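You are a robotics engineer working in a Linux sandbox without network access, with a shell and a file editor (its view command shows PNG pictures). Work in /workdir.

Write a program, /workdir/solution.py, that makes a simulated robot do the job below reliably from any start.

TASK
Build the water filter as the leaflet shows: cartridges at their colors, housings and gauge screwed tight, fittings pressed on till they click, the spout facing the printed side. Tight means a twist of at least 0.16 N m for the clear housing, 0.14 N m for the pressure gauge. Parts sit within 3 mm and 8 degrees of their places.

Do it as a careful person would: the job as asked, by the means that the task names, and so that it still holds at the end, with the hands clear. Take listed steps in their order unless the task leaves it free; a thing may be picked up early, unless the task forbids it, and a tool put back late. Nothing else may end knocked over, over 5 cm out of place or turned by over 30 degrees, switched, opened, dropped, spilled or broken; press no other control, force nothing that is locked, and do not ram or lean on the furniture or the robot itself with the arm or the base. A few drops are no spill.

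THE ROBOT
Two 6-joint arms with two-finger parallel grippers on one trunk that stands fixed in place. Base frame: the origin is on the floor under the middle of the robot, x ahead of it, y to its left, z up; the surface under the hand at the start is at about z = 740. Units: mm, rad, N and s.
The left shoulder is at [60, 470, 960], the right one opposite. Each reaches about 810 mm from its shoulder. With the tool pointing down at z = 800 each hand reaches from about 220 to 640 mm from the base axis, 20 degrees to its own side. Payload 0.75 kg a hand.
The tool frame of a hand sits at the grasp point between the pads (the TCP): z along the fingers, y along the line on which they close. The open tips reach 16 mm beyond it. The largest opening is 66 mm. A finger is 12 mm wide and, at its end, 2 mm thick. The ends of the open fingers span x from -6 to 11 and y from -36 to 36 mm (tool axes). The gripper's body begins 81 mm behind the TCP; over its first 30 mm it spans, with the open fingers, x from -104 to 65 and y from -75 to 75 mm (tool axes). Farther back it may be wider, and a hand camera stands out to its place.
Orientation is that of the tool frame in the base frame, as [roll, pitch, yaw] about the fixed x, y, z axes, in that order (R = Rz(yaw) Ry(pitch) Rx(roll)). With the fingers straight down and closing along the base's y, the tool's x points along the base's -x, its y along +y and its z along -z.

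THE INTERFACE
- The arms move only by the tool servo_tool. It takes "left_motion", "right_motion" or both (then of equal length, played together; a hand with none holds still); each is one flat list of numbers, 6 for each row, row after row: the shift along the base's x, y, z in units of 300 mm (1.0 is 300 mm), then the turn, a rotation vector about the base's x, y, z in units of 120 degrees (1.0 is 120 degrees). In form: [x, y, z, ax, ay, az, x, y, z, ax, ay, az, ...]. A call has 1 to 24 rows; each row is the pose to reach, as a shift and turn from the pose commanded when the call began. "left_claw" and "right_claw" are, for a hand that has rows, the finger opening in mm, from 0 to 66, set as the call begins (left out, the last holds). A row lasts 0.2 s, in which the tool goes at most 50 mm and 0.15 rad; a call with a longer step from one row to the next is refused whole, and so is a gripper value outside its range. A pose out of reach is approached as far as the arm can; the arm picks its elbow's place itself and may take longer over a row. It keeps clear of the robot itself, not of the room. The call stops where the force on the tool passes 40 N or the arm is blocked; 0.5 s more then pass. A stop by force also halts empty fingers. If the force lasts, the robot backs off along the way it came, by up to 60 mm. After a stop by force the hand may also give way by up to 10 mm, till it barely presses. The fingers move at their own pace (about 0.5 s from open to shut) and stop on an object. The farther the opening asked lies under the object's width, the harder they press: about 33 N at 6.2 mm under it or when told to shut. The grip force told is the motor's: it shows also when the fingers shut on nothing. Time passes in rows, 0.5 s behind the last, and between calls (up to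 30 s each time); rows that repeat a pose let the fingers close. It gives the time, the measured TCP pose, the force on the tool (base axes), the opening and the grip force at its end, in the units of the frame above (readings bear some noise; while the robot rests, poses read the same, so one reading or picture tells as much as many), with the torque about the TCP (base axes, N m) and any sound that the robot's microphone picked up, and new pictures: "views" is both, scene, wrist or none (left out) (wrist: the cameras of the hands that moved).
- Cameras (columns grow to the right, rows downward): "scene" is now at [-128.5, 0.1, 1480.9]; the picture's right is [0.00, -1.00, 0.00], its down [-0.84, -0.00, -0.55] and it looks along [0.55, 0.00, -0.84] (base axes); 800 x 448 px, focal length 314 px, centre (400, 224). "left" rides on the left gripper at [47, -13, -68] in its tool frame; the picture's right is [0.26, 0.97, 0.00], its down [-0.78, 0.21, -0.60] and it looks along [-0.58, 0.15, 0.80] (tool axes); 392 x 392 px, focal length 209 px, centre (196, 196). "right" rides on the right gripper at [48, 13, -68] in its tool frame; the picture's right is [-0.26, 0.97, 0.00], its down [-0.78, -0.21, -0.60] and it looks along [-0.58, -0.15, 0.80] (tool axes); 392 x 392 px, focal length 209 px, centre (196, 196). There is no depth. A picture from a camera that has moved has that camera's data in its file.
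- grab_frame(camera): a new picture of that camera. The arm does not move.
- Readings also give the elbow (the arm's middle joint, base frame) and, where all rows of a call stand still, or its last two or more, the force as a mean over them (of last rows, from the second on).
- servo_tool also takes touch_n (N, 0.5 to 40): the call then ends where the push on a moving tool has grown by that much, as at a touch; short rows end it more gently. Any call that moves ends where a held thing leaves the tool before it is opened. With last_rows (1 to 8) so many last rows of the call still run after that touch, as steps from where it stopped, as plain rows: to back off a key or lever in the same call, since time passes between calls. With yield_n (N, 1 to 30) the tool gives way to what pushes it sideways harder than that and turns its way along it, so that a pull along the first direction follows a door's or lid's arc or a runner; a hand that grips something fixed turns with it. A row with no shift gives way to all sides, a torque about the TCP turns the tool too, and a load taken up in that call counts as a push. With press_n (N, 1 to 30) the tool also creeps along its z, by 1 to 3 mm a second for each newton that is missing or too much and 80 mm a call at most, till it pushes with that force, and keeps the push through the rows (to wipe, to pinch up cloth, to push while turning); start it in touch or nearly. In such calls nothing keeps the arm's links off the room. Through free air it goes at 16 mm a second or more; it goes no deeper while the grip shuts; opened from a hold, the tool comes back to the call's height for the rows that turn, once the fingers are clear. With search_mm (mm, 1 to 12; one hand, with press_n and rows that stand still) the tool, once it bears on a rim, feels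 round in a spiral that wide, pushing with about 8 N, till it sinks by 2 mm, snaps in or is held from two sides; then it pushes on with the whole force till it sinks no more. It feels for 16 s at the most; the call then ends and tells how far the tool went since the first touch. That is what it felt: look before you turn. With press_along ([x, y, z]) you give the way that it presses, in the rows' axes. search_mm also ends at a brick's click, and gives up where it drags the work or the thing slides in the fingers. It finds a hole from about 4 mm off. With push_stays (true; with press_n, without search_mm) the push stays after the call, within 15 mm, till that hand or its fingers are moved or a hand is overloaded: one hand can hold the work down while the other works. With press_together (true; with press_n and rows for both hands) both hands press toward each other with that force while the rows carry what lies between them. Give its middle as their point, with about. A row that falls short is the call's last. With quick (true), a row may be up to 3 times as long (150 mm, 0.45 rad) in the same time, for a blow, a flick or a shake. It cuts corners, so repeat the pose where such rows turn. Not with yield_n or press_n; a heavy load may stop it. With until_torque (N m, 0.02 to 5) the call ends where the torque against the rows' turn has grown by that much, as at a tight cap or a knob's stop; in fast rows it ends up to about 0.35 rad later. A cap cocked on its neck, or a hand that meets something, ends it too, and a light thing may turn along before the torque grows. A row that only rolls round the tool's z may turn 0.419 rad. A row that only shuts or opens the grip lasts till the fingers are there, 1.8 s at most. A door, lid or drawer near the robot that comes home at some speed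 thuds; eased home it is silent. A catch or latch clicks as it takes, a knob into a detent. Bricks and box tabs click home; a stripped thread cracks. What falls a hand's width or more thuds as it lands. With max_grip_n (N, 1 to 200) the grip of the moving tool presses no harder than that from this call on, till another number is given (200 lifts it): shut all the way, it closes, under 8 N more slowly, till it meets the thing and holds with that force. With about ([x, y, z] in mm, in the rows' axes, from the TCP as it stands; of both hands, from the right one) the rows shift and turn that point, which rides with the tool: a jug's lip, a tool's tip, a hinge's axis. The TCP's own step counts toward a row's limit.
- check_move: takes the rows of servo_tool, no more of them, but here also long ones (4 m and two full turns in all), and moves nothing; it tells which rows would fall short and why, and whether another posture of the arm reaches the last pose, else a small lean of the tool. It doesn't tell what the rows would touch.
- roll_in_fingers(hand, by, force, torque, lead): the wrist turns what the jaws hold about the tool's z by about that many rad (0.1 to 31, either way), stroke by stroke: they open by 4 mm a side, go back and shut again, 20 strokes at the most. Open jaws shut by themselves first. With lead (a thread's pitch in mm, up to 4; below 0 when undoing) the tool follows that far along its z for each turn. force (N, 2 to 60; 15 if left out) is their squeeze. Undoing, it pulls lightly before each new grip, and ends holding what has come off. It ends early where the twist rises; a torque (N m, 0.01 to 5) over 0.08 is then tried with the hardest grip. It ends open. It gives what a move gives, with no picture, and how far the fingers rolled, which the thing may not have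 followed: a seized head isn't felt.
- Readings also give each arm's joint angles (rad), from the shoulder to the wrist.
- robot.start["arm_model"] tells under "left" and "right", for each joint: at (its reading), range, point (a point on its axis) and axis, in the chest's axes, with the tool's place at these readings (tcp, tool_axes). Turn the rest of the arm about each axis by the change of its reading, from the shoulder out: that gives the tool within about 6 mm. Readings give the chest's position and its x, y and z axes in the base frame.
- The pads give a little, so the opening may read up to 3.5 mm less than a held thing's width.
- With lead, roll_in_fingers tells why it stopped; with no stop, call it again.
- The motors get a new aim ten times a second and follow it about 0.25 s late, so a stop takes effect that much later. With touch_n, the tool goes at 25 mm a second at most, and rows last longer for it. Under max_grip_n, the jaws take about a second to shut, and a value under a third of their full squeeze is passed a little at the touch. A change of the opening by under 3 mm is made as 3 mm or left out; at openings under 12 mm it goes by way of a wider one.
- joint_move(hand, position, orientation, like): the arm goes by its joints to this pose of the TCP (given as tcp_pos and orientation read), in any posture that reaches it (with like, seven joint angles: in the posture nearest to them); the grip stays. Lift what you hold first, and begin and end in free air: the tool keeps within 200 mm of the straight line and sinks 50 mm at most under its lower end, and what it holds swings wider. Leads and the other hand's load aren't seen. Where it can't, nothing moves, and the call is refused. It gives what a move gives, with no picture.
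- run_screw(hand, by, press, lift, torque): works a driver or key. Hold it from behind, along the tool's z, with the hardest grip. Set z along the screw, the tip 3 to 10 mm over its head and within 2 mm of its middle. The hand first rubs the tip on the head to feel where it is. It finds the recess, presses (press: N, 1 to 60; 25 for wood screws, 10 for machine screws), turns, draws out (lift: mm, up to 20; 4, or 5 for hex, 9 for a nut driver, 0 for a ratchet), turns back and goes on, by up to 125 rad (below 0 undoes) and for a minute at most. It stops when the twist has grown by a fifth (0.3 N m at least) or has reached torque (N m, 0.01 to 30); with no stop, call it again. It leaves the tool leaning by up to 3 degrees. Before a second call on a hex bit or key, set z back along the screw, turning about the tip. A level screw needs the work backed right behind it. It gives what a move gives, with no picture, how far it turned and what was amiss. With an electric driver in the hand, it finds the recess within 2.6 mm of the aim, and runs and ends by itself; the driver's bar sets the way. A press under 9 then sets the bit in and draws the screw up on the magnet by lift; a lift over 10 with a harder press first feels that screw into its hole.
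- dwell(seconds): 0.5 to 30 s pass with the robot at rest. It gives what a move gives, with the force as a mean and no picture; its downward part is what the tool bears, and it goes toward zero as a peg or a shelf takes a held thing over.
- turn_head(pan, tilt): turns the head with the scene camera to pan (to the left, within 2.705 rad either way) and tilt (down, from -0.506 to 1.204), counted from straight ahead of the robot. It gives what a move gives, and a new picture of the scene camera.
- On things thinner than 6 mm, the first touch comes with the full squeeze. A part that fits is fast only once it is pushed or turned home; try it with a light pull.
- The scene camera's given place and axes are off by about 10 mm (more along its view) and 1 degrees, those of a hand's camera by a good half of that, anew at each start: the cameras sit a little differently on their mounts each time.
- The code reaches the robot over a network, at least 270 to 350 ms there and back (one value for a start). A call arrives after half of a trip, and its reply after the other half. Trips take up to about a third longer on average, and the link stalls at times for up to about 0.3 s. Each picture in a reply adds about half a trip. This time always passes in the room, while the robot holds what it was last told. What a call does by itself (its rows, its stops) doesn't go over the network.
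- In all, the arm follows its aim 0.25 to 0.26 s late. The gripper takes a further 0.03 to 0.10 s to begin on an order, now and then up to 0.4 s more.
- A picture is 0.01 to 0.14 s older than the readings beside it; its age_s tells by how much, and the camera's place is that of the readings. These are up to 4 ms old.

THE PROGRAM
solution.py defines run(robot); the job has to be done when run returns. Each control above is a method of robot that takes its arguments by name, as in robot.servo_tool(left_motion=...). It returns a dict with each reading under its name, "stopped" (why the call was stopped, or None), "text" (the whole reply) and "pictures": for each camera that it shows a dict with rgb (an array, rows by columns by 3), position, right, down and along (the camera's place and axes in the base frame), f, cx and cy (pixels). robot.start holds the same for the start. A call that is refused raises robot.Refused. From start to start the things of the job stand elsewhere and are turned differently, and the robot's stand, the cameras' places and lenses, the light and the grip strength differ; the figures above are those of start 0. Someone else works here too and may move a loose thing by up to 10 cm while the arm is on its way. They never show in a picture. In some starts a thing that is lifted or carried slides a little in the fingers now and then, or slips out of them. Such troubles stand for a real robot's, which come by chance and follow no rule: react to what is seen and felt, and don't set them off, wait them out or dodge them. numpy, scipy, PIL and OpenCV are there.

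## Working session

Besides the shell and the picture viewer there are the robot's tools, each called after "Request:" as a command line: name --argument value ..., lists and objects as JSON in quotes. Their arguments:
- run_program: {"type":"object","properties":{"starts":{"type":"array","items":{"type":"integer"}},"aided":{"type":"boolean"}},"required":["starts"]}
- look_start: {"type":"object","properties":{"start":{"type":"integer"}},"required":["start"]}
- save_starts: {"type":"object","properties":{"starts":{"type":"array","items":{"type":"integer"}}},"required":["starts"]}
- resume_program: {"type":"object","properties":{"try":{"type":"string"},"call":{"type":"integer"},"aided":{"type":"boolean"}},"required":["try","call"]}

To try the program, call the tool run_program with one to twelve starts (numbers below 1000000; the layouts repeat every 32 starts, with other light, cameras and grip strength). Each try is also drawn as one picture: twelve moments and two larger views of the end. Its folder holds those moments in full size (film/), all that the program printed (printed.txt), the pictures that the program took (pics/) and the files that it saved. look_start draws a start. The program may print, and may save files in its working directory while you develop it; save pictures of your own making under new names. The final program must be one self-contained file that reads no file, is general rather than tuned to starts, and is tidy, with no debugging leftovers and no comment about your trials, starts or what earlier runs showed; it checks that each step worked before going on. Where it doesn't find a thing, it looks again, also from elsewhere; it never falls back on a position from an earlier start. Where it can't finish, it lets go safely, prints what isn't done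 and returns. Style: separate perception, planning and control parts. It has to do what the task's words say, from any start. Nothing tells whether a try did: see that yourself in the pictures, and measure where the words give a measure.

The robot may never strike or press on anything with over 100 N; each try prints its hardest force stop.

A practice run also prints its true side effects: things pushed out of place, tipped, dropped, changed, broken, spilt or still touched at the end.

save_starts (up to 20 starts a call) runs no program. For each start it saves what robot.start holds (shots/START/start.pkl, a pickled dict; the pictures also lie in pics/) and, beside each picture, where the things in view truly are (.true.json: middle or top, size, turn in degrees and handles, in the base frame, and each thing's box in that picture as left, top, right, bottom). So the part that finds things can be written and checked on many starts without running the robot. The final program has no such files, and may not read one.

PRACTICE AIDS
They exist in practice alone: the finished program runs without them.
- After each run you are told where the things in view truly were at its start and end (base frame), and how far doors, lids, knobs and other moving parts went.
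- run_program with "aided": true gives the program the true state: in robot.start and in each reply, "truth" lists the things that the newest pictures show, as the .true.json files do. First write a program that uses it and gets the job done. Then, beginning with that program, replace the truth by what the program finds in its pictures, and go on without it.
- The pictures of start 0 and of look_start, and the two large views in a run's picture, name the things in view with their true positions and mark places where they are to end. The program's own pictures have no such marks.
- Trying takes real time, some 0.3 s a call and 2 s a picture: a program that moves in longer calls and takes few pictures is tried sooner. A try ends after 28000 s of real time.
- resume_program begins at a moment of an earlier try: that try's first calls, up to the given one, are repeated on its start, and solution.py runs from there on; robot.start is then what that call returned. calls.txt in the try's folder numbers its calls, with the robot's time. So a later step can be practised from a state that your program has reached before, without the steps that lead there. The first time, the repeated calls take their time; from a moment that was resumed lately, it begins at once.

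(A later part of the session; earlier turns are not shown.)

Request:
run_program --starts '[140,141,142,143,144,145,146,147,148,149,150,151]'

```text
start 140: the program ran to its end; ended at 2624 s after 1445 calls; force stops 0; side effects: none; picture: runs/050_start140/film.png
truly, at the start (base frame, mm): filter base middle [455.0, 50.0, 775.0], turned -90.0 degrees; rubber seal middle [347.0, -11.0, 744.0], turned 79.0 degrees; white cartridge middle [445.0, 393.0, 785.0], turned 5.0 degrees; blue centering cap middle [596.0, 29.0, 748.0], turned 140.0 degrees; rubber seal middle [258.0, 240.0, 744.0], turned 80.0 degrees; black cartridge middle [632.0, 392.0, 785.0], turned 63.0 degrees; blue centering cap middle [409.0, 481.0, 748.0], turned -38.0 degrees; rubber seal middle [387.0, 366.0, 744.0], turned 141.0 degrees; orange cartridge middle [458.0, 285.0, 785.0], turned -87.0 degrees; blue centering cap middle [285.0, 151.0, 748.0], turned 33.0 degrees; inlet elbow middle [241.0, -100.0, 749.0], turned 78.0 degrees; red port cap middle [260.0, -272.0, 749.0], turned -22.0 degrees; green flow knob middle [661.0, -337.0, 751.0], turned 57.0 degrees; pressure gauge middle [309.0, -212.0, 756.0], turned 94.0 degrees; clear housing middle [527.0, -164.0, 768.0], turned 161.0 degrees; clear housing middle [456.0, -283.0, 768.0], turned -23.0 degrees
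truly, at the end (base frame, mm): filter base middle [420.0, 178.0, 775.0], turned -70.0 degrees; white cartridge middle [417.0, 271.0, 834.0], turned -5.0 degrees; black cartridge middle [446.0, 188.0, 834.0], turned 38.0 degrees; orange cartridge middle [477.0, 105.0, 834.0], turned -97.0 degrees; inlet elbow middle [334.0, 288.0, 781.0], turned -71.0 degrees; red port cap middle [379.0, 163.0, 776.0], turned -76.0 degrees; green flow knob middle [400.0, 105.0, 777.0], turned 106.0 degrees; pressure gauge middle [358.0, 222.0, 782.0], turned 55.0 degrees; clear housing middle [447.0, 188.0, 832.0], turned -10.0 degrees; clear housing middle [417.0, 270.0, 832.0], turned -10.0 degrees; clear housing middle [476.0, 105.0, 832.0], turned -9.0 degrees; chrome spout middle [404.0, 40.0, 833.0], turned -70.0 degrees
Mishap: the blue cap is not where it was
The filter is built.

start 141: the program ran to its end; ended at 2638 s after 1466 calls; force stops 0; side effects: none; picture: runs/050_start141/film.png
truly, at the start (base frame, mm): filter base middle [505.0, 0.0, 775.0], turned -90.0 degrees; rubber seal middle [378.0, 120.0, 744.0], turned 35.0 degrees; white cartridge middle [529.0, 258.0, 785.0], turned -161.0 degrees; blue centering cap middle [382.0, 7.0, 748.0], turned -123.0 degrees; rubber seal middle [403.0, 200.0, 744.0], turned -11.0 degrees; black cartridge middle [378.0, 386.0, 785.0], turned 106.0 degrees; blue centering cap middle [609.0, 351.0, 748.0], turned 56.0 degrees; rubber seal middle [540.0, 330.0, 744.0], turned -35.0 degrees; orange cartridge middle [629.0, 185.0, 785.0], turned -150.0 degrees; blue centering cap middle [356.0, 493.0, 748.0], turned 4.0 degrees; inlet elbow middle [292.0, -77.0, 749.0], turned 74.0 degrees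; red port cap middle [378.0, -189.0, 749.0], turned 29.0 degrees; green flow knob middle [381.0, -253.0, 751.0], turned -82.0 degrees; pressure gauge middle [480.0, -298.0, 756.0], turned -81.0 degrees; clear housing middle [589.0, -224.0, 768.0], turned -116.0 degrees; clear housing middle [499.0, -227.0, 805.0], turned -80.0 degrees
truly, at the end (base frame, mm): filter base middle [346.0, 138.0, 775.0], turned -89.0 degrees; white cartridge middle [372.0, 227.0, 834.0], turned -175.0 degrees; black cartridge middle [373.0, 139.0, 834.0], turned 76.0 degrees; orange cartridge middle [374.0, 51.0, 834.0], turned -178.0 degrees; inlet elbow middle [300.0, 270.0, 781.0], turned -89.0 degrees; red port cap middle [302.0, 138.0, 776.0], turned -151.0 degrees; green flow knob middle [303.0, 76.0, 777.0], turned -81.0 degrees; pressure gauge middle [301.0, 200.0, 782.0], turned 56.0 degrees; clear housing middle [375.0, 51.0, 832.0], turned -103.0 degrees; clear housing middle [372.0, 227.0, 832.0], turned -64.0 degrees; clear housing middle [374.0, 139.0, 832.0], turned -118.0 degrees; chrome spout middle [286.0, 12.0, 833.0], turned -86.0 degrees
Mishap: the pressure gauge is not where it was
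The filter is built.

start 142: the program ran to its end; ended at 3286 s after 1744 calls; force stops 0; side effects: none; picture: runs/050_start142/film.png
truly, at the start (base frame, mm): filter base middle [318.0, -28.0, 775.0], turned -83.0 degrees; rubber seal middle [443.0, 195.0, 744.0], turned -82.0 degrees; white cartridge middle [368.0, 220.0, 785.0], turned 138.0 degrees; blue centering cap middle [262.0, 246.0, 748.0], turned 66.0 degrees; rubber seal middle [300.0, 332.0, 744.0], turned -113.0 degrees; black cartridge middle [489.0, 301.0, 785.0], turned -2.0 degrees; blue centering cap middle [624.0, 293.0, 748.0], turned 125.0 degrees; rubber seal middle [609.0, 380.0, 744.0], turned 165.0 degrees; orange cartridge middle [496.0, 144.0, 785.0], turned -179.0 degrees; blue centering cap middle [499.0, 410.0, 748.0], turned -9.0 degrees; inlet elbow middle [473.0, -370.0, 749.0], turned 90.0 degrees; red port cap middle [343.0, -220.0, 749.0], turned -88.0 degrees; green flow knob middle [267.0, -296.0, 751.0], turned -30.0 degrees; pressure gauge middle [388.0, -283.0, 756.0], turned -39.0 degrees; clear housing middle [498.0, -151.0, 768.0], turned 101.0 degrees; clear housing middle [489.0, -295.0, 805.0], turned -87.0 degrees
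truly, at the end (base frame, mm): filter base middle [339.0, -9.0, 775.0], turned -80.0 degrees; white cartridge middle [351.0, 82.0, 834.0], turned 134.0 degrees; blue centering cap middle [383.0, -90.0, 882.0], turned -133.0 degrees; black cartridge middle [367.0, -4.0, 834.0], turned 23.0 degrees; blue centering cap middle [367.0, -4.0, 882.0], turned 91.0 degrees; orange cartridge middle [383.0, -91.0, 834.0], turned -18.0 degrees; inlet elbow middle [272.0, 113.0, 781.0], turned -80.0 degrees; red port cap middle [296.0, -17.0, 776.0], turned -78.0 degrees; green flow knob middle [307.0, -78.0, 777.0], turned -5.0 degrees; pressure gauge middle [284.0, 44.0, 782.0], turned -44.0 degrees; clear housing middle [382.0, -91.0, 832.0], turned -50.0 degrees; clear housing middle [350.0, 82.0, 832.0], turned -91.0 degrees; clear housing middle [366.0, -4.0, 832.0], turned -20.0 degrees; chrome spout middle [301.0, -143.0, 833.0], turned -79.0 degrees
Mishap: a pose is out of reach
Mishap: stopped in row 1 (left hand): the held thing left the tool; the commanded pose is now the measured one
The filter is built.

start 143: the program ran to its end; ended at 2729 s after 1509 calls; force stops 0; side effects: none; picture: runs/050_start143/film.png
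truly, at the start (base frame, mm): filter base middle [389.0, 25.0, 775.0], turned -85.0 degrees; rubber seal middle [254.0, 138.0, 744.0], turned 90.0 degrees; white cartridge middle [489.0, 358.0, 785.0], turned 5.0 degrees; blue centering cap middle [249.0, -38.0, 748.0], turned -164.0 degrees; rubber seal middle [338.0, 282.0, 744.0], turned -156.0 degrees; black cartridge middle [516.0, 516.0, 785.0], turned 87.0 degrees; blue centering cap middle [428.0, 237.0, 748.0], turned 22.0 degrees; rubber seal middle [283.0, 376.0, 744.0], turned -114.0 degrees; orange cartridge middle [519.0, 253.0, 785.0], turned -68.0 degrees; blue centering cap middle [235.0, 82.0, 748.0], turned 88.0 degrees; inlet elbow middle [239.0, -187.0, 749.0], turned 96.0 degrees; red port cap middle [528.0, -24.0, 749.0], turned 28.0 degrees; green flow knob middle [532.0, -200.0, 751.0], turned -150.0 degrees; pressure gauge middle [354.0, -305.0, 756.0], turned 163.0 degrees; clear housing middle [423.0, -221.0, 768.0], turned 173.0 degrees; clear housing middle [535.0, -363.0, 768.0], turned -43.0 degrees
truly, at the end (base frame, mm): filter base middle [367.0, 24.0, 775.0], turned -83.0 degrees; white cartridge middle [384.0, 116.0, 834.0], turned -34.0 degrees; black cartridge middle [395.0, 27.0, 834.0], turned 20.0 degrees; orange cartridge middle [406.0, -59.0, 834.0], turned -90.0 degrees; blue centering cap middle [406.0, -59.0, 882.0], turned -38.0 degrees; inlet elbow middle [305.0, 150.0, 781.0], turned -69.0 degrees; red port cap middle [323.0, 19.0, 776.0], turned 35.0 degrees; green flow knob middle [331.0, -43.0, 777.0], turned -113.0 degrees; pressure gauge middle [315.0, 80.0, 782.0], turned -174.0 degrees; clear housing middle [384.0, 115.0, 832.0], turned -98.0 degrees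; clear housing middle [406.0, -60.0, 832.0], turned 97.0 degrees; clear housing middle [395.0, 28.0, 832.0], turned 128.0 degrees; chrome spout middle [321.0, -107.0, 833.0], turned -82.0 degrees
The filter is built.

start 144: the program ran to its end; ended at 3288 s after 1846 calls; force stops 0; side effects: none; picture: runs/050_start144/film.png
truly, at the start (base frame, mm): filter base middle [459.0, 88.0, 775.0], turned -59.0 degrees; rubber seal middle [268.0, 98.0, 744.0], turned 179.0 degrees; white cartridge middle [370.0, 439.0, 785.0], turned -162.0 degrees; blue centering cap middle [287.0, 511.0, 748.0], turned 72.0 degrees; rubber seal middle [375.0, 293.0, 744.0], turned -5.0 degrees; black cartridge middle [497.0, 390.0, 785.0], turned 89.0 degrees; blue centering cap middle [362.0, 538.0, 748.0], turned -109.0 degrees; rubber seal middle [508.0, 460.0, 744.0], turned -54.0 degrees; orange cartridge middle [471.0, 304.0, 785.0], turned -40.0 degrees; blue centering cap middle [286.0, 440.0, 748.0], turned 83.0 degrees; inlet elbow middle [369.0, -379.0, 749.0], turned 102.0 degrees; red port cap middle [392.0, -118.0, 749.0], turned -99.0 degrees; green flow knob middle [267.0, 40.0, 751.0], turned -132.0 degrees; pressure gauge middle [304.0, -170.0, 756.0], turned 56.0 degrees; clear housing middle [624.0, -130.0, 768.0], turned 6.0 degrees; clear housing middle [667.0, -224.0, 768.0], turned -179.0 degrees
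truly, at the end (base frame, mm): filter base middle [380.0, 168.0, 775.0], turned -61.0 degrees; white cartridge middle [362.0, 259.0, 834.0], turned 167.0 degrees; black cartridge middle [404.0, 182.0, 834.0], turned 56.0 degrees; orange cartridge middle [446.0, 105.0, 834.0], turned -70.0 degrees; inlet elbow middle [277.0, 264.0, 781.0], turned -61.0 degrees; red port cap middle [341.0, 147.0, 776.0], turned 37.0 degrees; green flow knob middle [371.0, 93.0, 777.0], turned -124.0 degrees; pressure gauge middle [311.0, 202.0, 782.0], turned 84.0 degrees; clear housing middle [447.0, 105.0, 832.0], turned -113.0 degrees; clear housing middle [404.0, 182.0, 832.0], turned -16.0 degrees; clear housing middle [362.0, 259.0, 832.0], turned 0.0 degrees; chrome spout middle [385.0, 30.0, 833.0], turned -63.0 degrees
Mishap: the green flow knob does not go on
Mishap: the rubber seal of stage 3 does not sit well
Mishap: the rubber seal is not where it was
The filter is built.

start 145: the program ran to its end; ended at 2600 s after 1417 calls; force stops 0; side effects: none; picture: runs/050_start145/film.png
truly, at the start (base frame, mm): filter base middle [486.0, 169.0, 775.0], turned 85.0 degrees; white cartridge middle [382.0, 465.0, 785.0], turned 75.0 degrees; blue centering cap middle [334.0, 263.0, 748.0], turned 12.0 degrees; rubber seal middle [363.0, 331.0, 744.0], turned -168.0 degrees; black cartridge middle [703.0, 510.0, 785.0], turned -88.0 degrees; blue centering cap middle [627.0, 349.0, 748.0], turned 101.0 degrees; rubber seal middle [303.0, 365.0, 744.0], turned 108.0 degrees; orange cartridge middle [546.0, 377.0, 785.0], turned -66.0 degrees; blue centering cap middle [518.0, 495.0, 748.0], turned 171.0 degrees; inlet elbow middle [637.0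, 192.0, 749.0], turned -86.0 degrees; red port cap middle [321.0, -150.0, 749.0], turned -113.0 degrees; green flow knob middle [423.0, -361.0, 751.0], turned -123.0 degrees; pressure gauge middle [406.0, -74.0, 756.0], turned -180.0 degrees; clear housing middle [517.0, -82.0, 768.0], turned -13.0 degrees; clear housing middle [679.0, -118.0, 768.0], turned 70.0 degrees; clear housing middle [675.0, -259.0, 768.0], turned 153.0 degrees
truly, at the end (base frame, mm): filter base middle [443.0, 201.0, 775.0], turned 65.0 degrees; white cartridge middle [381.0, 133.0, 834.0], turned 35.0 degrees; black cartridge middle [417.0, 213.0, 834.0], turned -129.0 degrees; orange cartridge middle [454.0, 292.0, 834.0], turned -76.0 degrees; inlet elbow middle [428.0, 62.0, 781.0], turned 64.0 degrees; red port cap middle [483.0, 182.0, 776.0], turned -154.0 degrees; green flow knob middle [509.0, 239.0, 777.0], turned -44.0 degrees; pressure gauge middle [457.0, 126.0, 782.0], turned 169.0 degrees; clear housing middle [418.0, 212.0, 832.0], turned -40.0 degrees; clear housing middle [455.0, 292.0, 832.0], turned 64.0 degrees; clear housing middle [381.0, 132.0, 832.0], turned -25.0 degrees; chrome spout middle [552.0, 289.0, 833.0], turned 69.0 degrees
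The filter is built.

start 146: the program ran to its end; ended at 2642 s after 1435 calls; force stops 0; side effects: none; picture: runs/050_start146/film.png
truly, at the start (base frame, mm): filter base middle [403.0, 4.0, 775.0], turned -123.0 degrees; rubber seal middle [206.0, 203.0, 744.0], turned -3.0 degrees; white cartridge middle [338.0, 284.0, 785.0], turned 60.0 degrees; blue centering cap middle [214.0, -25.0, 748.0], turned 171.0 degrees; rubber seal middle [257.0, 261.0, 744.0], turned 36.0 degrees; black cartridge middle [632.0, 289.0, 785.0], turned -89.0 degrees; blue centering cap middle [425.0, 334.0, 748.0], turned -12.0 degrees; rubber seal middle [239.0, 341.0, 744.0], turned 107.0 degrees; orange cartridge middle [456.0, 213.0, 785.0], turned -163.0 degrees; blue centering cap middle [319.0, 410.0, 748.0], turned -113.0 degrees; inlet elbow middle [217.0, -197.0, 749.0], turned 145.0 degrees; red port cap middle [242.0, -323.0, 749.0], turned 11.0 degrees; green flow knob middle [387.0, -233.0, 751.0], turned -61.0 degrees; pressure gauge middle [316.0, -249.0, 756.0], turned -32.0 degrees; clear housing middle [534.0, -264.0, 768.0], turned -90.0 degrees; clear housing middle [460.0, -316.0, 805.0], turned -87.0 degrees
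truly, at the end (base frame, mm): filter base middle [339.0, 68.0, 775.0], turned -84.0 degrees; white cartridge middle [357.0, 159.0, 834.0], turned 52.0 degrees; blue centering cap middle [377.0, -16.0, 882.0], turned -59.0 degrees; black cartridge middle [366.0, 71.0, 834.0], turned -129.0 degrees; orange cartridge middle [376.0, -16.0, 834.0], turned 160.0 degrees; inlet elbow middle [281.0, 195.0, 781.0], turned -85.0 degrees; red port cap middle [295.0, 63.0, 776.0], turned -97.0 degrees; green flow knob middle [302.0, 1.0, 777.0], turned 101.0 degrees; pressure gauge middle [288.0, 125.0, 782.0], turned -176.0 degrees; clear housing middle [367.0, 71.0, 832.0], turned -113.0 degrees; clear housing middle [357.0, 158.0, 832.0], turned -21.0 degrees; clear housing middle [376.0, -17.0, 832.0], turned 6.0 degrees; chrome spout middle [291.0, -63.0, 833.0], turned -81.0 degrees
Mishap: the green flow knob is not where it was
The filter is built.

start 147: the program ran to its end; ended at 2770 s after 1509 calls; force stops 0; side effects: none; picture: runs/050_start147/film.png
truly, at the start (base frame, mm): filter base middle [448.0, 115.0, 775.0], turned -92.0 degrees; rubber seal middle [540.0, 345.0, 744.0], turned 87.0 degrees; white cartridge middle [460.0, 394.0, 785.0], turned 26.0 degrees; blue centering cap middle [262.0, 336.0, 748.0], turned 27.0 degrees; rubber seal middle [272.0, 552.0, 744.0], turned 108.0 degrees; black cartridge middle [551.0, 492.0, 785.0], turned -56.0 degrees; blue centering cap middle [586.0, 74.0, 748.0], turned -146.0 degrees; rubber seal middle [306.0, 96.0, 744.0], turned 176.0 degrees; orange cartridge middle [356.0, 317.0, 785.0], turned -54.0 degrees; blue centering cap middle [435.0, 472.0, 748.0], turned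 99.0 degrees; inlet elbow middle [705.0, -182.0, 749.0], turned 147.0 degrees; red port cap middle [290.0, 152.0, 749.0], turned -42.0 degrees; green flow knob middle [270.0, -15.0, 751.0], turned 97.0 degrees; pressure gauge middle [274.0, -217.0, 756.0], turned -38.0 degrees; clear housing middle [400.0, -132.0, 768.0], turned -51.0 degrees; clear housing middle [561.0, -166.0, 768.0], turned 108.0 degrees
truly, at the end (base frame, mm): filter base middle [470.0, 163.0, 775.0], turned -114.0 degrees; white cartridge middle [531.0, 232.0, 834.0], turned 18.0 degrees; black cartridge middle [495.0, 151.0, 834.0], turned -95.0 degrees; orange cartridge middle [459.0, 72.0, 834.0], turned -122.0 degrees; inlet elbow middle [485.0, 302.0, 781.0], turned -115.0 degrees; red port cap middle [430.0, 182.0, 776.0], turned -37.0 degrees; green flow knob middle [404.0, 125.0, 777.0], turned 44.0 degrees; pressure gauge middle [455.0, 238.0, 782.0], turned 58.0 degrees; clear housing middle [459.0, 72.0, 832.0], turned 156.0 degrees; clear housing middle [532.0, 232.0, 832.0], turned -69.0 degrees; clear housing middle [495.0, 152.0, 832.0], turned 111.0 degrees; chrome spout middle [362.0, 75.0, 833.0], turned -111.0 degrees
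Mishap: a pose is out of reach
Mishap: the clear housing is not where it was
The filter is built.

start 148: the program ran to its end; ended at 2629 s after 1460 calls; force stops 0; side effects: none; picture: runs/050_start148/film.png
truly, at the start (base frame, mm): filter base middle [455.0, 50.0, 775.0], turned -90.0 degrees; rubber seal middle [291.0, 411.0, 744.0], turned -119.0 degrees; white cartridge middle [407.0, 356.0, 785.0], turned -68.0 degrees; blue centering cap middle [551.0, 248.0, 748.0], turned 78.0 degrees; rubber seal middle [569.0, 114.0, 744.0], turned 118.0 degrees; black cartridge middle [641.0, 279.0, 785.0], turned 76.0 degrees; blue centering cap middle [420.0, 498.0, 748.0], turned -168.0 degrees; rubber seal middle [336.0, 121.0, 744.0], turned -102.0 degrees; orange cartridge middle [433.0, 259.0, 785.0], turned -7.0 degrees; blue centering cap middle [284.0, 194.0, 748.0], turned -119.0 degrees; inlet elbow middle [330.0, 43.0, 749.0], turned -47.0 degrees; red port cap middle [248.0, -314.0, 749.0], turned 57.0 degrees; green flow knob middle [330.0, -91.0, 751.0], turned 150.0 degrees; pressure gauge middle [302.0, -252.0, 756.0], turned -123.0 degrees; clear housing middle [667.0, -263.0, 768.0], turned 171.0 degrees; clear housing middle [488.0, -167.0, 805.0], turned -125.0 degrees
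truly, at the end (base frame, mm): filter base middle [439.0, 223.0, 775.0], turned -80.0 degrees; white cartridge middle [450.0, 316.0, 834.0], turned -72.0 degrees; black cartridge middle [466.0, 229.0, 834.0], turned 41.0 degrees; orange cartridge middle [482.0, 141.0, 834.0], turned -13.0 degrees; inlet elbow middle [372.0, 346.0, 781.0], turned -80.0 degrees; red port cap middle [395.0, 216.0, 776.0], turned -37.0 degrees; green flow knob middle [406.0, 155.0, 777.0], turned -4.0 degrees; pressure gauge middle [384.0, 277.0, 782.0], turned -83.0 degrees; clear housing middle [482.0, 142.0, 832.0], turned -6.0 degrees; clear housing middle [450.0, 315.0, 832.0], turned -54.0 degrees; clear housing middle [466.0, 228.0, 832.0], turned -174.0 degrees; chrome spout middle [400.0, 90.0, 833.0], turned -78.0 degrees
The filter is built.

start 149: the program ran to its end; ended at 2962 s after 1578 calls; force stops 0; side effects: none; picture: runs/050_start149/film.png
truly, at the start (base frame, mm): filter base middle [512.0, 135.0, 775.0], turned -92.0 degrees; rubber seal middle [538.0, 510.0, 744.0], turned -124.0 degrees; white cartridge middle [598.0, 434.0, 785.0], turned 167.0 degrees; blue centering cap middle [420.0, 582.0, 748.0], turned 28.0 degrees; rubber seal middle [376.0, 163.0, 744.0], turned 92.0 degrees; black cartridge middle [656.0, 524.0, 785.0], turned -118.0 degrees; blue centering cap middle [357.0, 262.0, 748.0], turned 73.0 degrees; rubber seal middle [384.0, 350.0, 744.0], turned 41.0 degrees; orange cartridge middle [629.0, 283.0, 785.0], turned 40.0 degrees; blue centering cap middle [454.0, 343.0, 748.0], turned -169.0 degrees; inlet elbow middle [336.0, 109.0, 749.0], turned 159.0 degrees; red port cap middle [495.0, -131.0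, 749.0], turned -86.0 degrees; green flow knob middle [314.0, -30.0, 751.0], turned 159.0 degrees; pressure gauge middle [427.0, -126.0, 756.0], turned 5.0 degrees; clear housing middle [657.0, -100.0, 768.0], turned 11.0 degrees; clear housing middle [690.0, -211.0, 768.0], turned -163.0 degrees
truly, at the end (base frame, mm): filter base middle [493.0, 240.0, 775.0], turned -97.0 degrees; white cartridge middle [532.0, 323.0, 834.0], turned 159.0 degrees; black cartridge middle [521.0, 236.0, 834.0], turned -139.0 degrees; orange cartridge middle [510.0, 149.0, 834.0], turned 19.0 degrees; inlet elbow middle [466.0, 377.0, 781.0], turned -97.0 degrees; red port cap middle [449.0, 245.0, 776.0], turned -3.0 degrees; green flow knob middle [442.0, 183.0, 777.0], turned -178.0 degrees; pressure gauge middle [457.0, 306.0, 782.0], turned -8.0 degrees; clear housing middle [510.0, 149.0, 832.0], turned 1.0 degrees; clear housing middle [532.0, 323.0, 832.0], turned 5.0 degrees; clear housing middle [521.0, 236.0, 832.0], turned -7.0 degrees; chrome spout middle [417.0, 123.0, 833.0], turned -94.0 degrees
Mishap: the blue cap is not where it was
Mishap: stopped in row 14 (right hand): the held thing left the tool; the commanded pose is now the measured one
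Mishap: stopped in row 5 (right hand): the held thing left the tool; the commanded pose is now the measured one
The filter is built.

start 150: the program ran to its end; ended at 2856 s after 1545 calls; force stops 0; side effects: none; picture: runs/050_start150/film.png
truly, at the start (base frame, mm): filter base middle [462.0, 1.0, 775.0], turned -91.0 degrees; rubber seal middle [271.0, 50.0, 744.0], turned -179.0 degrees; white cartridge middle [415.0, 279.0, 785.0], turned 134.0 degrees; blue centering cap middle [467.0, 464.0, 748.0], turned 158.0 degrees; rubber seal middle [335.0, 107.0, 744.0], turned -79.0 degrees; black cartridge middle [532.0, 353.0, 785.0], turned 24.0 degrees; blue centering cap middle [294.0, 175.0, 748.0], turned 91.0 degrees; rubber seal middle [258.0, 240.0, 744.0], turned -37.0 degrees; orange cartridge middle [375.0, 207.0, 785.0], turned 28.0 degrees; blue centering cap middle [516.0, 279.0, 748.0], turned 151.0 degrees; inlet elbow middle [415.0, -440.0, 749.0], turned 50.0 degrees; red port cap middle [340.0, -309.0, 749.0], turned 107.0 degrees; green flow knob middle [323.0, -108.0, 751.0], turned -123.0 degrees; pressure gauge middle [454.0, -288.0, 756.0], turned 52.0 degrees; clear housing middle [599.0, -219.0, 768.0], turned 168.0 degrees; clear housing middle [638.0, -353.0, 768.0], turned 148.0 degrees
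truly, at the end (base frame, mm): filter base middle [427.0, 187.0, 775.0], turned -66.0 degrees; white cartridge middle [417.0, 279.0, 834.0], turned 143.0 degrees; black cartridge middle [453.0, 198.0, 834.0], turned 3.0 degrees; orange cartridge middle [489.0, 118.0, 834.0], turned 78.0 degrees; inlet elbow middle [333.0, 290.0, 781.0], turned -66.0 degrees; red port cap middle [387.0, 169.0, 776.0], turned 153.0 degrees; green flow knob middle [413.0, 112.0, 777.0], turned -114.0 degrees; pressure gauge middle [362.0, 225.0, 782.0], turned 106.0 degrees; clear housing middle [417.0, 278.0, 832.0], turned 13.0 degrees; clear housing middle [453.0, 198.0, 832.0], turned -111.0 degrees; clear housing middle [489.0, 118.0, 832.0], turned -6.0 degrees; chrome spout middle [422.0, 47.0, 833.0], turned -61.0 degrees
Mishap: the clear housing is not where it was
The filter is built.

start 151: the program ran to its end; ended at 3009 s after 1586 calls; force stops 0; side effects: none; picture: runs/050_start151/film.png
truly, at the start (base frame, mm): filter base middle [596.0, -73.0, 775.0], turned 110.0 degrees; rubber seal middle [394.0, -130.0, 744.0], turned -85.0 degrees; white cartridge middle [588.0, 249.0, 785.0], turned -102.0 degrees; blue centering cap middle [508.0, 198.0, 748.0], turned 117.0 degrees; rubber seal middle [731.0, 343.0, 744.0], turned 131.0 degrees; black cartridge middle [594.0, 374.0, 785.0], turned 87.0 degrees; blue centering cap middle [425.0, 122.0, 748.0], turned 115.0 degrees; rubber seal middle [380.0, 199.0, 744.0], turned 135.0 degrees; orange cartridge middle [682.0, 225.0, 785.0], turned 122.0 degrees; blue centering cap middle [486.0, 389.0, 748.0], turned 176.0 degrees; inlet elbow middle [653.0, -462.0, 749.0], turned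 -110.0 degrees; red port cap middle [374.0, -273.0, 749.0], turned 165.0 degrees; green flow knob middle [406.0, -14.0, 751.0], turned -162.0 degrees; pressure gauge middle [437.0, -240.0, 756.0], turned 94.0 degrees; clear housing middle [644.0, -285.0, 768.0], turned 163.0 degrees; clear housing middle [581.0, -379.0, 768.0], turned 10.0 degrees
truly, at the end (base frame, mm): filter base middle [392.0, 0.0, 775.0], turned 88.0 degrees; white cartridge middle [360.0, -88.0, 834.0], turned -147.0 degrees; black cartridge middle [364.0, 1.0, 834.0], turned -3.0 degrees; orange cartridge middle [367.0, 89.0, 834.0], turned 104.0 degrees; inlet elbow middle [430.0, -135.0, 781.0], turned 88.0 degrees; red port cap middle [436.0, -2.0, 776.0], turned -93.0 degrees; green flow knob middle [438.0, 60.0, 777.0], turned -76.0 degrees; pressure gauge middle [433.0, -64.0, 782.0], turned 167.0 degrees; clear housing middle [364.0, 1.0, 832.0], turned 47.0 degrees; clear housing middle [367.0, 89.0, 832.0], turned -117.0 degrees; clear housing middle [360.0, -87.0, 832.0], turned -48.0 degrees; chrome spout middle [459.0, 121.0, 833.0], turned 88.0 degrees
Mishap: the clear housing is not where it was
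The filter is built.
```

```bash
cd /workdir; cat t111.py; ls runs/050_start143/pics | wc -l; ls runs/050_start143/pics | head -80 | tr '\n' ' '; cat runs/050_start143/printed.txt; head -c 600 runs/050_start143/calls.txt
```

```text
import glob,cv2,sys,numpy as np,re
r,a,b=sys.argv[1],int(sys.argv[2]),int(sys.argv[3]); cols=int(sys.argv[4]) if len(sys.argv)>4 else 6
F=sorted((int(re.search(r'/(\d+)_\w+\.png',f).group(1)),f) for f in glob.glob('runs/%s/pics/*.png'%r))
ims=[];S=1500//cols
for n,f in F:
    if a<=n<=b and 'scene' not in f:
        im=cv2.resize(cv2.imread(f)[::-1,::-1],(S,S),interpolation=cv2.INTER_AREA); cv2.putText(im,f.split('/')[-1][:-4],(3,14),0,.5,(0,255,255)); ims.append(im)
while len(ims)%cols: ims.append(np.zeros_like(ims[0]))
cv2.imwrite('v/a.png',np.vstack([np.hstack(ims[i:i+cols]) for i in range(0,len(ims),cols)]))
344
000_left.json 000_left.png 000_right.json 000_right.png 000_scene.json 000_scene.png 009_scene.json 009_scene.png 012_left.json 012_left.png 015_left.json 015_left.png 017_left.json 017_left.png 022_left.json 022_left.png 025_left.json 025_left.png 028_left.json 028_left.png 037_right.json 037_right.png 040_right.json 040_right.png 043_right.json 043_right.png 045_right.json 045_right.png 048_right.json 048_right.png 050_right.json 050_right.png 055_scene.json 055_scene.png 059_right.json 059_right.png 061_right.json 061_right.png 067_left.json 067_left.png 072_right.json 072_right.png 075_right.json 075_right.png 081_left.json 081_left.png 085_left.json 085_left.png 1016_scene.json 1016_scene.png 1018_left.json 1018_left.png 1020_left.json 1020_left.png 1026_left.json 1026_left.png 1058_left.json 1058_left.png 1062_left.json 1062_left.png 1065_left.json 1065_left.png 1150_left.json 1150_left.png 1153_scene.json 1153_scene.png 1155_right.json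 1155_right.png 1157_right.json 1157_right.png 1166_right.json 1166_right.png 1177_scene.json 1177_scene.png 1179_right.json 1179_right.png 1181_right.json 1181_right.png 1188_right.json 1188_right.png The filter is built.
1 1.5 s joint_move
2 2.5 s joint_move
3 7.1 s servo_tool
4 8.2 s joint_move
5 12.3 s servo_tool
6 13.4 s joint_move
7 14.9 s turn_head
8 44.6 s servo_tool
9 45.7 s servo_tool
10 50.6 s servo_tool
11 51.6 s servo_tool
12 55.0 s servo_tool
13 56.1 s servo_tool
14 60.9 s servo_tool
15 63.7 s servo_tool
16 64.8 s servo_tool
17 68.8 s servo_tool
18 69.8 s servo_tool
19 74.3 s servo_tool
20 75.4 s servo_tool
21 80.9 s servo_tool
22 86.0 s servo_tool
23 87.1 s joint_move
24 91.7 s servo_tool
25 94.6 s servo_tool
26 95.6 s servo_tool
27 98.6 s servo_tool
28 99.7 s servo_tool
29 104.8 s servo_tool
30 1
```

View /workdir/runs/050_start143/film.png

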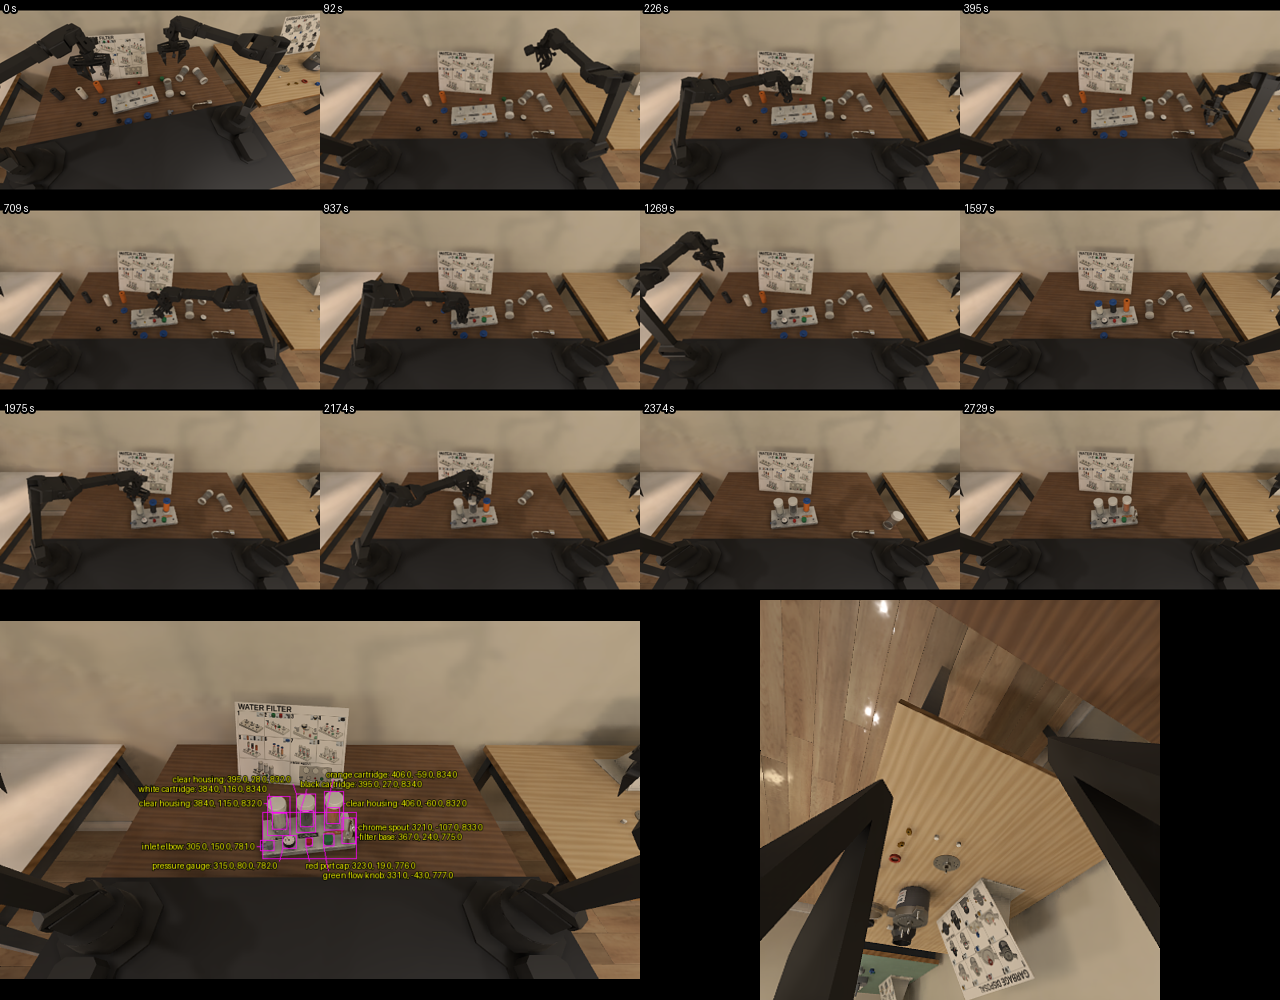

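```bash
cd /workdir; ls runs/050_start143/pics | grep png | sort -n | sed -n '20,75p' | tr '\n' ' '; python3 t111.py 050_start143 150 330 6
```

```text
067_left.png 072_right.png 075_right.png 081_left.png 085_left.png 121_scene.png 122_scene.png 126_right.png 128_right.png 140_right.png 153_scene.png 155_right.png 157_right.png 165_right.png 178_scene.png 180_right.png 182_right.png 191_right.png 209_right.png 219_right.png 225_left.png 228_left.png 231_left.png 255_left.png 257_left.png 259_left.png 263_scene.png 266_right.png 268_right.png 275_right.png 297_right.png 309_right.png 313_scene.png 316_right.png 318_right.png 327_right.png 355_right.png 365_right.png 369_scene.png 371_right.png 373_right.png 384_right.png 406_right.png 427_right.png 432_right.png 438_left.png 529_left.png 533_scene.png 535_left.png 537_left.png 546_left.png 572_left.png 576_left.png 578_left.png 582_scene.png 584_left.png 
```

View /workdir/v/a.png

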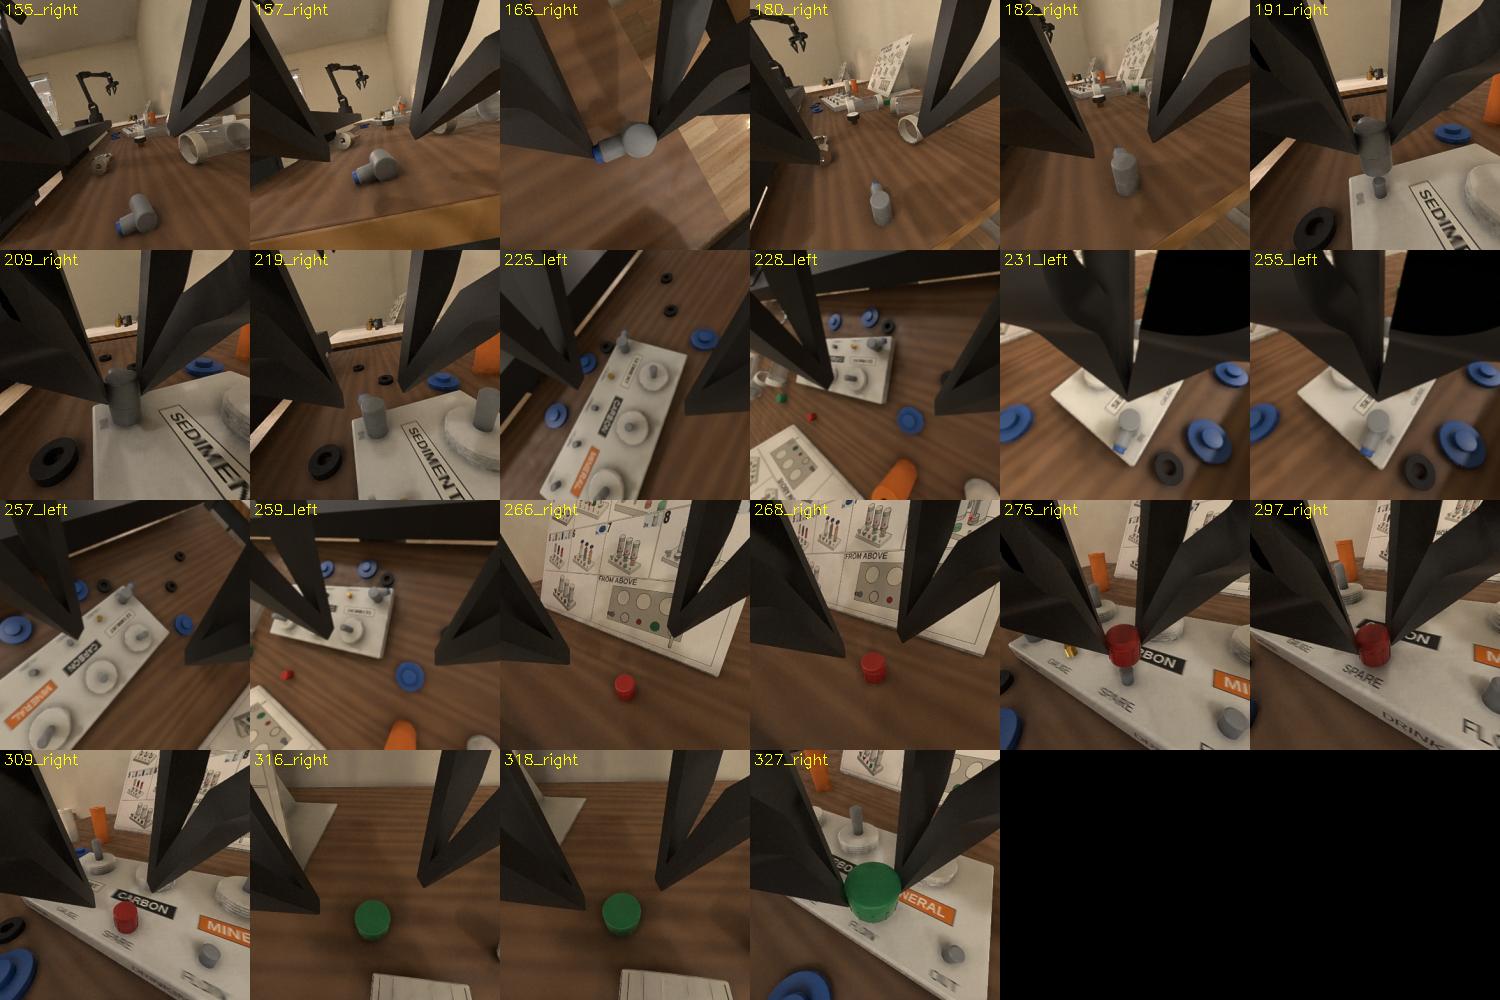

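```bash
cd /workdir; ls x_*.py; cat build.py; cat debug_tail.py 2>/dev/null | head -150 || ls
```

```text
x_drop.py
x_exp.py
x_flip.py
x_gap.py
x_only.py
x_press.py
x_sp.py
import glob,sys
src=''.join(open(f).read() for f in sorted(glob.glob('/workdir/src/*.py')))
open('/workdir/wf.py','w').write(src)
if 'final' in sys.argv: open('/workdir/solution.py','w').write(src)
if 'dbg' in sys.argv: open('/workdir/solution.py','w').write(src+open('/workdir/dbg.txt').read()+''.join(open(f).read() for f in sys.argv[2:]))
```

```bash
cd /workdir; cat src/30_space.py; grep -n 'def ' src/32_planner.py
```

```text
# ======================================================================================== planning

HOVER = 40.0
CLEAR_OF_PLATFORM = 197.0
CLEAR_OF_ARCH = range(-105, 106, 15)
BODY_POINTS = surface_points(HAND_BODY, 20)
APPROACH_POINTS = surface_points(HAND_BODY + [solid.moved(pose(z=-HOVER)) for solid in HAND_BODY], 22)
ROBOT_BULK = [(box((-300, 190), (-700, 700), (765, 838), 'mask'), np.eye(4))] + [
    (drum(105, -130, 60, 'mask'), SHOULDER[hand]) for hand in HANDS]


@cache
def finger_points(opening):
    tips, roots = finger_solids(opening)[:2], finger_solids(opening)[2:]
    return np.vstack([tips[0].vertices[:4], tips[1].vertices[:4], surface_points(tips, 8), surface_points(roots, 16)])


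class Relief:
    """Height map of everything that the hands must keep off."""
    CELL, CORNER, SHAPE = 2.0, np.array([-100.0, -950.0]), (650, 950)

    def __init__(self, pieces):
        self.heights = np.zeros(self.SHAPE, np.float32)
        self._grown = {}
        for solid, T in [*pieces, *ROBOT_BULK]:
            cells = self.cells(carry(T, solid.vertices))
            low = cells.min(0)
            inside = np.zeros(cells.max(0) - low + 1, np.uint8)
            cv2.fillConvexPoly(inside, cv2.convexHull((cells - low)[:, ::-1].astype(np.int32)), 1)
            cells = np.argwhere(inside) + low
            planes = solid.planes @ inverse(T)
            roofs = planes[planes[:, 2] > 0.25]
            tops = (-(roofs[:, 3] + (cells * self.CELL + self.CORNER) @ roofs[:, :2].T) / roofs[:, 2]).min(1)
            np.maximum.at(self.heights, tuple(cells.T), tops)

    def cells(self, points):
        return np.rint((points[..., :2] - self.CORNER) / self.CELL).astype(np.int32).clip(0, np.subtract(self.SHAPE, 1))

    def grown(self, margin):
        if margin not in self._grown:
            disc = cv2.getStructuringElement(cv2.MORPH_ELLIPSE, (2 * int(margin / self.CELL) + 1,) * 2)
            self._grown[margin] = cv2.dilate(self.heights, disc) + min(margin, 25)
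        return self._grown[margin]

    def clear(self, points, margin, floor=0.0):
        """Whether all points (last but one axis) keep the margin from things, and `floor` from the table.

        Slanted fingertips fit into the gap between the table and the robot's platform.
        """
        cells, x, z = self.cells(points), points[..., 0], points[..., 2]
        in_gap = (x < CLEAR_OF_PLATFORM) & (z < 762 + 2 * (x - 181).clip(0))
        return (z > np.maximum(self.grown(margin)[cells[..., 0], cells[..., 1]] * ~in_gap, TABLE_Z + floor)).all(-1)

    def room(self, T, opening):
        """For each tool pose: 0 if the hand would touch on its way in, 1 if it just fits, up to 3 if it has plenty of room."""
        grades = np.zeros(len(T), int)
        for first in range(0, len(T), 500):
            batch = T[first:first + 500].astype(np.float32)
            fingers, body = carry(batch, finger_points(round(opening))), carry(batch, APPROACH_POINTS)
            fits = self.clear(fingers, 2.5, 1.2) & self.clear(body, 8, 6)
            grades[first:first + 500] = fits * (1 + self.clear(fingers, 8) * 1 + self.clear(body, 22, 14))
        return grades


def posture_cost(q):
    """How poorly the arm works in these postures; infinite beyond its limits and near its singular ones."""
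    shoulder, elbow, wrist = q[..., 1], q[..., 2], q[..., 4]
    usable = ((q > JOINT_LOW + 0.1) & (q < JOINT_HIGH - (0.1, 0.025, 0.35, 0.1, 0.1, 0.1))).all(-1) & (elbow > 0.48) & (wrist > 0.33)
    cost = (3 * (0.95 - elbow).clip(0) ** 2 + 2 * (0.7 - wrist).clip(0) ** 2 + (wrist - 1.7).clip(0)
            + 15 * (shoulder - 1.1).clip(0) + 0.2 * q[..., 3] ** 2 + 0.02 * q[..., 5] ** 2)
    return np.where(usable, cost, np.inf)


def lean(T):
    """The angle between the fingers and straight down."""
    return np.arccos((-T[..., 2, 2]).clip(-1, 1))


def swivelled(T, angle):
    """Tool poses turned about the vertical through their pads."""
    pads = pose(*np.moveaxis(carry(T, PAD), -1, 0))
    return pads @ rot_z(angle) @ inverse(pads) @ T if angle else T


@dataclass(eq=False)
class Grasp:
    """A way to hold a part: the tool's pose in the part's frame, and whether it serves to put the part in place."""
    tool: np.ndarray
    width: float
    opening: float
    force: float
    final: bool


def spares_hand(kind, tool):
    """Whether the part stays clear of the hand's body when the tool is at this pose in the part's frame."""
    points = np.c_[carry(inverse(tool), kind.skin), np.ones(len(kind.skin))]
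    return all((points @ solid.planes.T).max(1).min() > 5 for solid in HAND_BODY)


def pinches(kind, site, width, tilts, final=(-20, 45), floor=None, force=200.0, spare=8.0):
    """Grasps that close along the y axis of `site` and tilt about it. `floor` is a surface under the fingertips."""
    grasps = []
    for tilt in tilts:
        reach = 5.4 * np.cos(tilt * DEG) + 4.9 * abs(np.sin(tilt * DEG))
        rise = 0 if floor is None else max(0, floor + 1.8 + reach - site[2, 3])
        tool = site @ pose(z=rise) @ rot_y(np.pi - tilt * DEG) @ pose(*-PAD)
        if spares_hand(kind, tool):
            grasps.append(Grasp(tool, width, min(width + 2 * spare, MAX_OPENING), force,
                                final is not None and final[0] <= tilt <= final[1]))
    return grasps


@cache
def grasps_of(kind):
    upright, any_tilt, sides = (-50, -45, -40, -35, *range(-30, 61, 10)), range(-170, 181, 10), (0, np.pi)
    if kind is SEAL:
        return (pinches(kind, pose(z=5), 30, upright, floor=0, force=5)
                + pinches(kind, pose(z=4), 30, [tilt for tilt in any_tilt if 60 < abs(tilt) < 150], None, force=5))
    if kind is CAP:
        return pinches(kind, pose(z=13), 22, upright, floor=9) + pinches(kind, pose(z=3.5), 47, any_tilt, None)
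    if kind is HOUSING:
        return (pinches(kind, pose(z=119), 57.6, any_tilt, (-5, 25))
                + [grasp for z in (92, 62, 32, 9) for grasp in pinches(kind, pose(z=z), 56.5, any_tilt, None)])
    if kind is BASE:
        return [grasp for post in POSTS for turn in np.arange(0, 360, 15) * DEG
                for grasp in pinches(kind, pose(*post, 35) @ rot_z(turn), 46, range(0, 51, 10), floor=PLATE_TOP + 1.5)]
    if kind is ELBOW:
        return [grasp for side in sides for grasp in
                pinches(kind, pose(z=20.7) @ rot_z(side), 21.2, upright)
                + pinches(kind, pose(z=14.8) @ rot_x(side + np.pi / 2), 29.7, any_tilt, None)
                + [grasp for roll in (-9 * DEG, 9 * DEG) for grasp in
                   pinches(kind, rot_z(roll) @ pose(8.6, 0, 20.7) @ rot_z(side + np.pi / 2), 38.4, any_tilt, None)]]
    if kind is SPOUT:
        tilts = [sign * tilt for sign in (-1, 1) for tilt in (45, 50, 55, 70, 85, 100, 115)]
        return [grasp for turn in CLEAR_OF_ARCH for grasp in
                pinches(kind, pose(z=16) @ rot_z(turn * DEG), 34, tilts if abs(turn) >= 75 else (45, 50), (40, 55), spare=11)]
    high, low, width = {GAUGE: (26, 8, 19.4), RED_CAP: (12, 7, 20), KNOB: (14, 8, 31.6)}.get(kind, (72, 45, 39.6))
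    return (pinches(kind, pose(z=high), 2 * kind.radius, sorted({*upright, *any_tilt}))
            + pinches(kind, pose(z=low), width, [tilt for tilt in any_tilt if abs(tilt) > 35], None))


@cache
def pushes_of(kind):
    """Tool poses (part's frame) to push a fitting down with the fingertips, and the opening to come in with.

    Leaning fingers push with their rear corners; on the spout's hub they stand on both sides of the tube.
    """
    top, opening, behind = (HUB_TOP + 1, 24.0, 3.0) if kind is SPOUT else (kind.height, 0.0, 0.0)
    tools = [pose(z=top) @ rot_z(turn * DEG) @ pose(-behind) @ rot_y(np.pi - tilt * DEG) @ pose(*-FINGERTIP) @ pose(-4.9 * (tilt > 0))
             for turn in (CLEAR_OF_ARCH if kind is SPOUT else range(0, 360, 15)) for tilt in (0, 10, 20, 30, 45, 50, 55)]
    return np.array([tool for tool in tools if spares_hand(kind, tool)]), opening
24:def built(base, places):
34:    def __init__(self, world):
38:    def relief(self, *without):
41:    def pose_costs(self, hand, T, opening, relief, rise=25.0, lean_weight=1.0, slack=0.0):
55:    def grasp_costs(self, kind, poses, relief, skew=0.0, **options):
60:    def pick_costs(self, thing, relief):
69:    def free_spots(self, kind, rest, relief):
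88:    def resting_costs(self, thing, rest, relief):
97:    def transfer(self, thing, place, postures, clearing=None):
138:    def refuge(self, hand, start, thing, held, opening):
153:    def can_take(self, thing, relief):
156:    def hemmed_in(self, base, places):
162:    def obstacle(self, thing):
171:    def best_way(self, ways, opening, relief, **options):
177:    def swivelling(self, place):
190:    def screwing(self, head, opening, relief):
206:    def lifted(self, hand, q, height, radius):
218:    def route(self, hand, start, goal, relief, opening, load=None):
236:    def lookout(self, hand, work, thing):
252:    def viewpoints(self, hand, point, relief, distances=(260, 420), count=1200):
264:    def outlooks(self, point, distance, slant=0.0, count=1):
283:    def calibration_postures(self, hand, relief, count):
298:    def base_costs(self, bases, places):
325:    def base_drags(self, places):
331:        def dragged(step):
354:    def base_grasp(self, way, without):
371:def base_gaps(bases, points):
```

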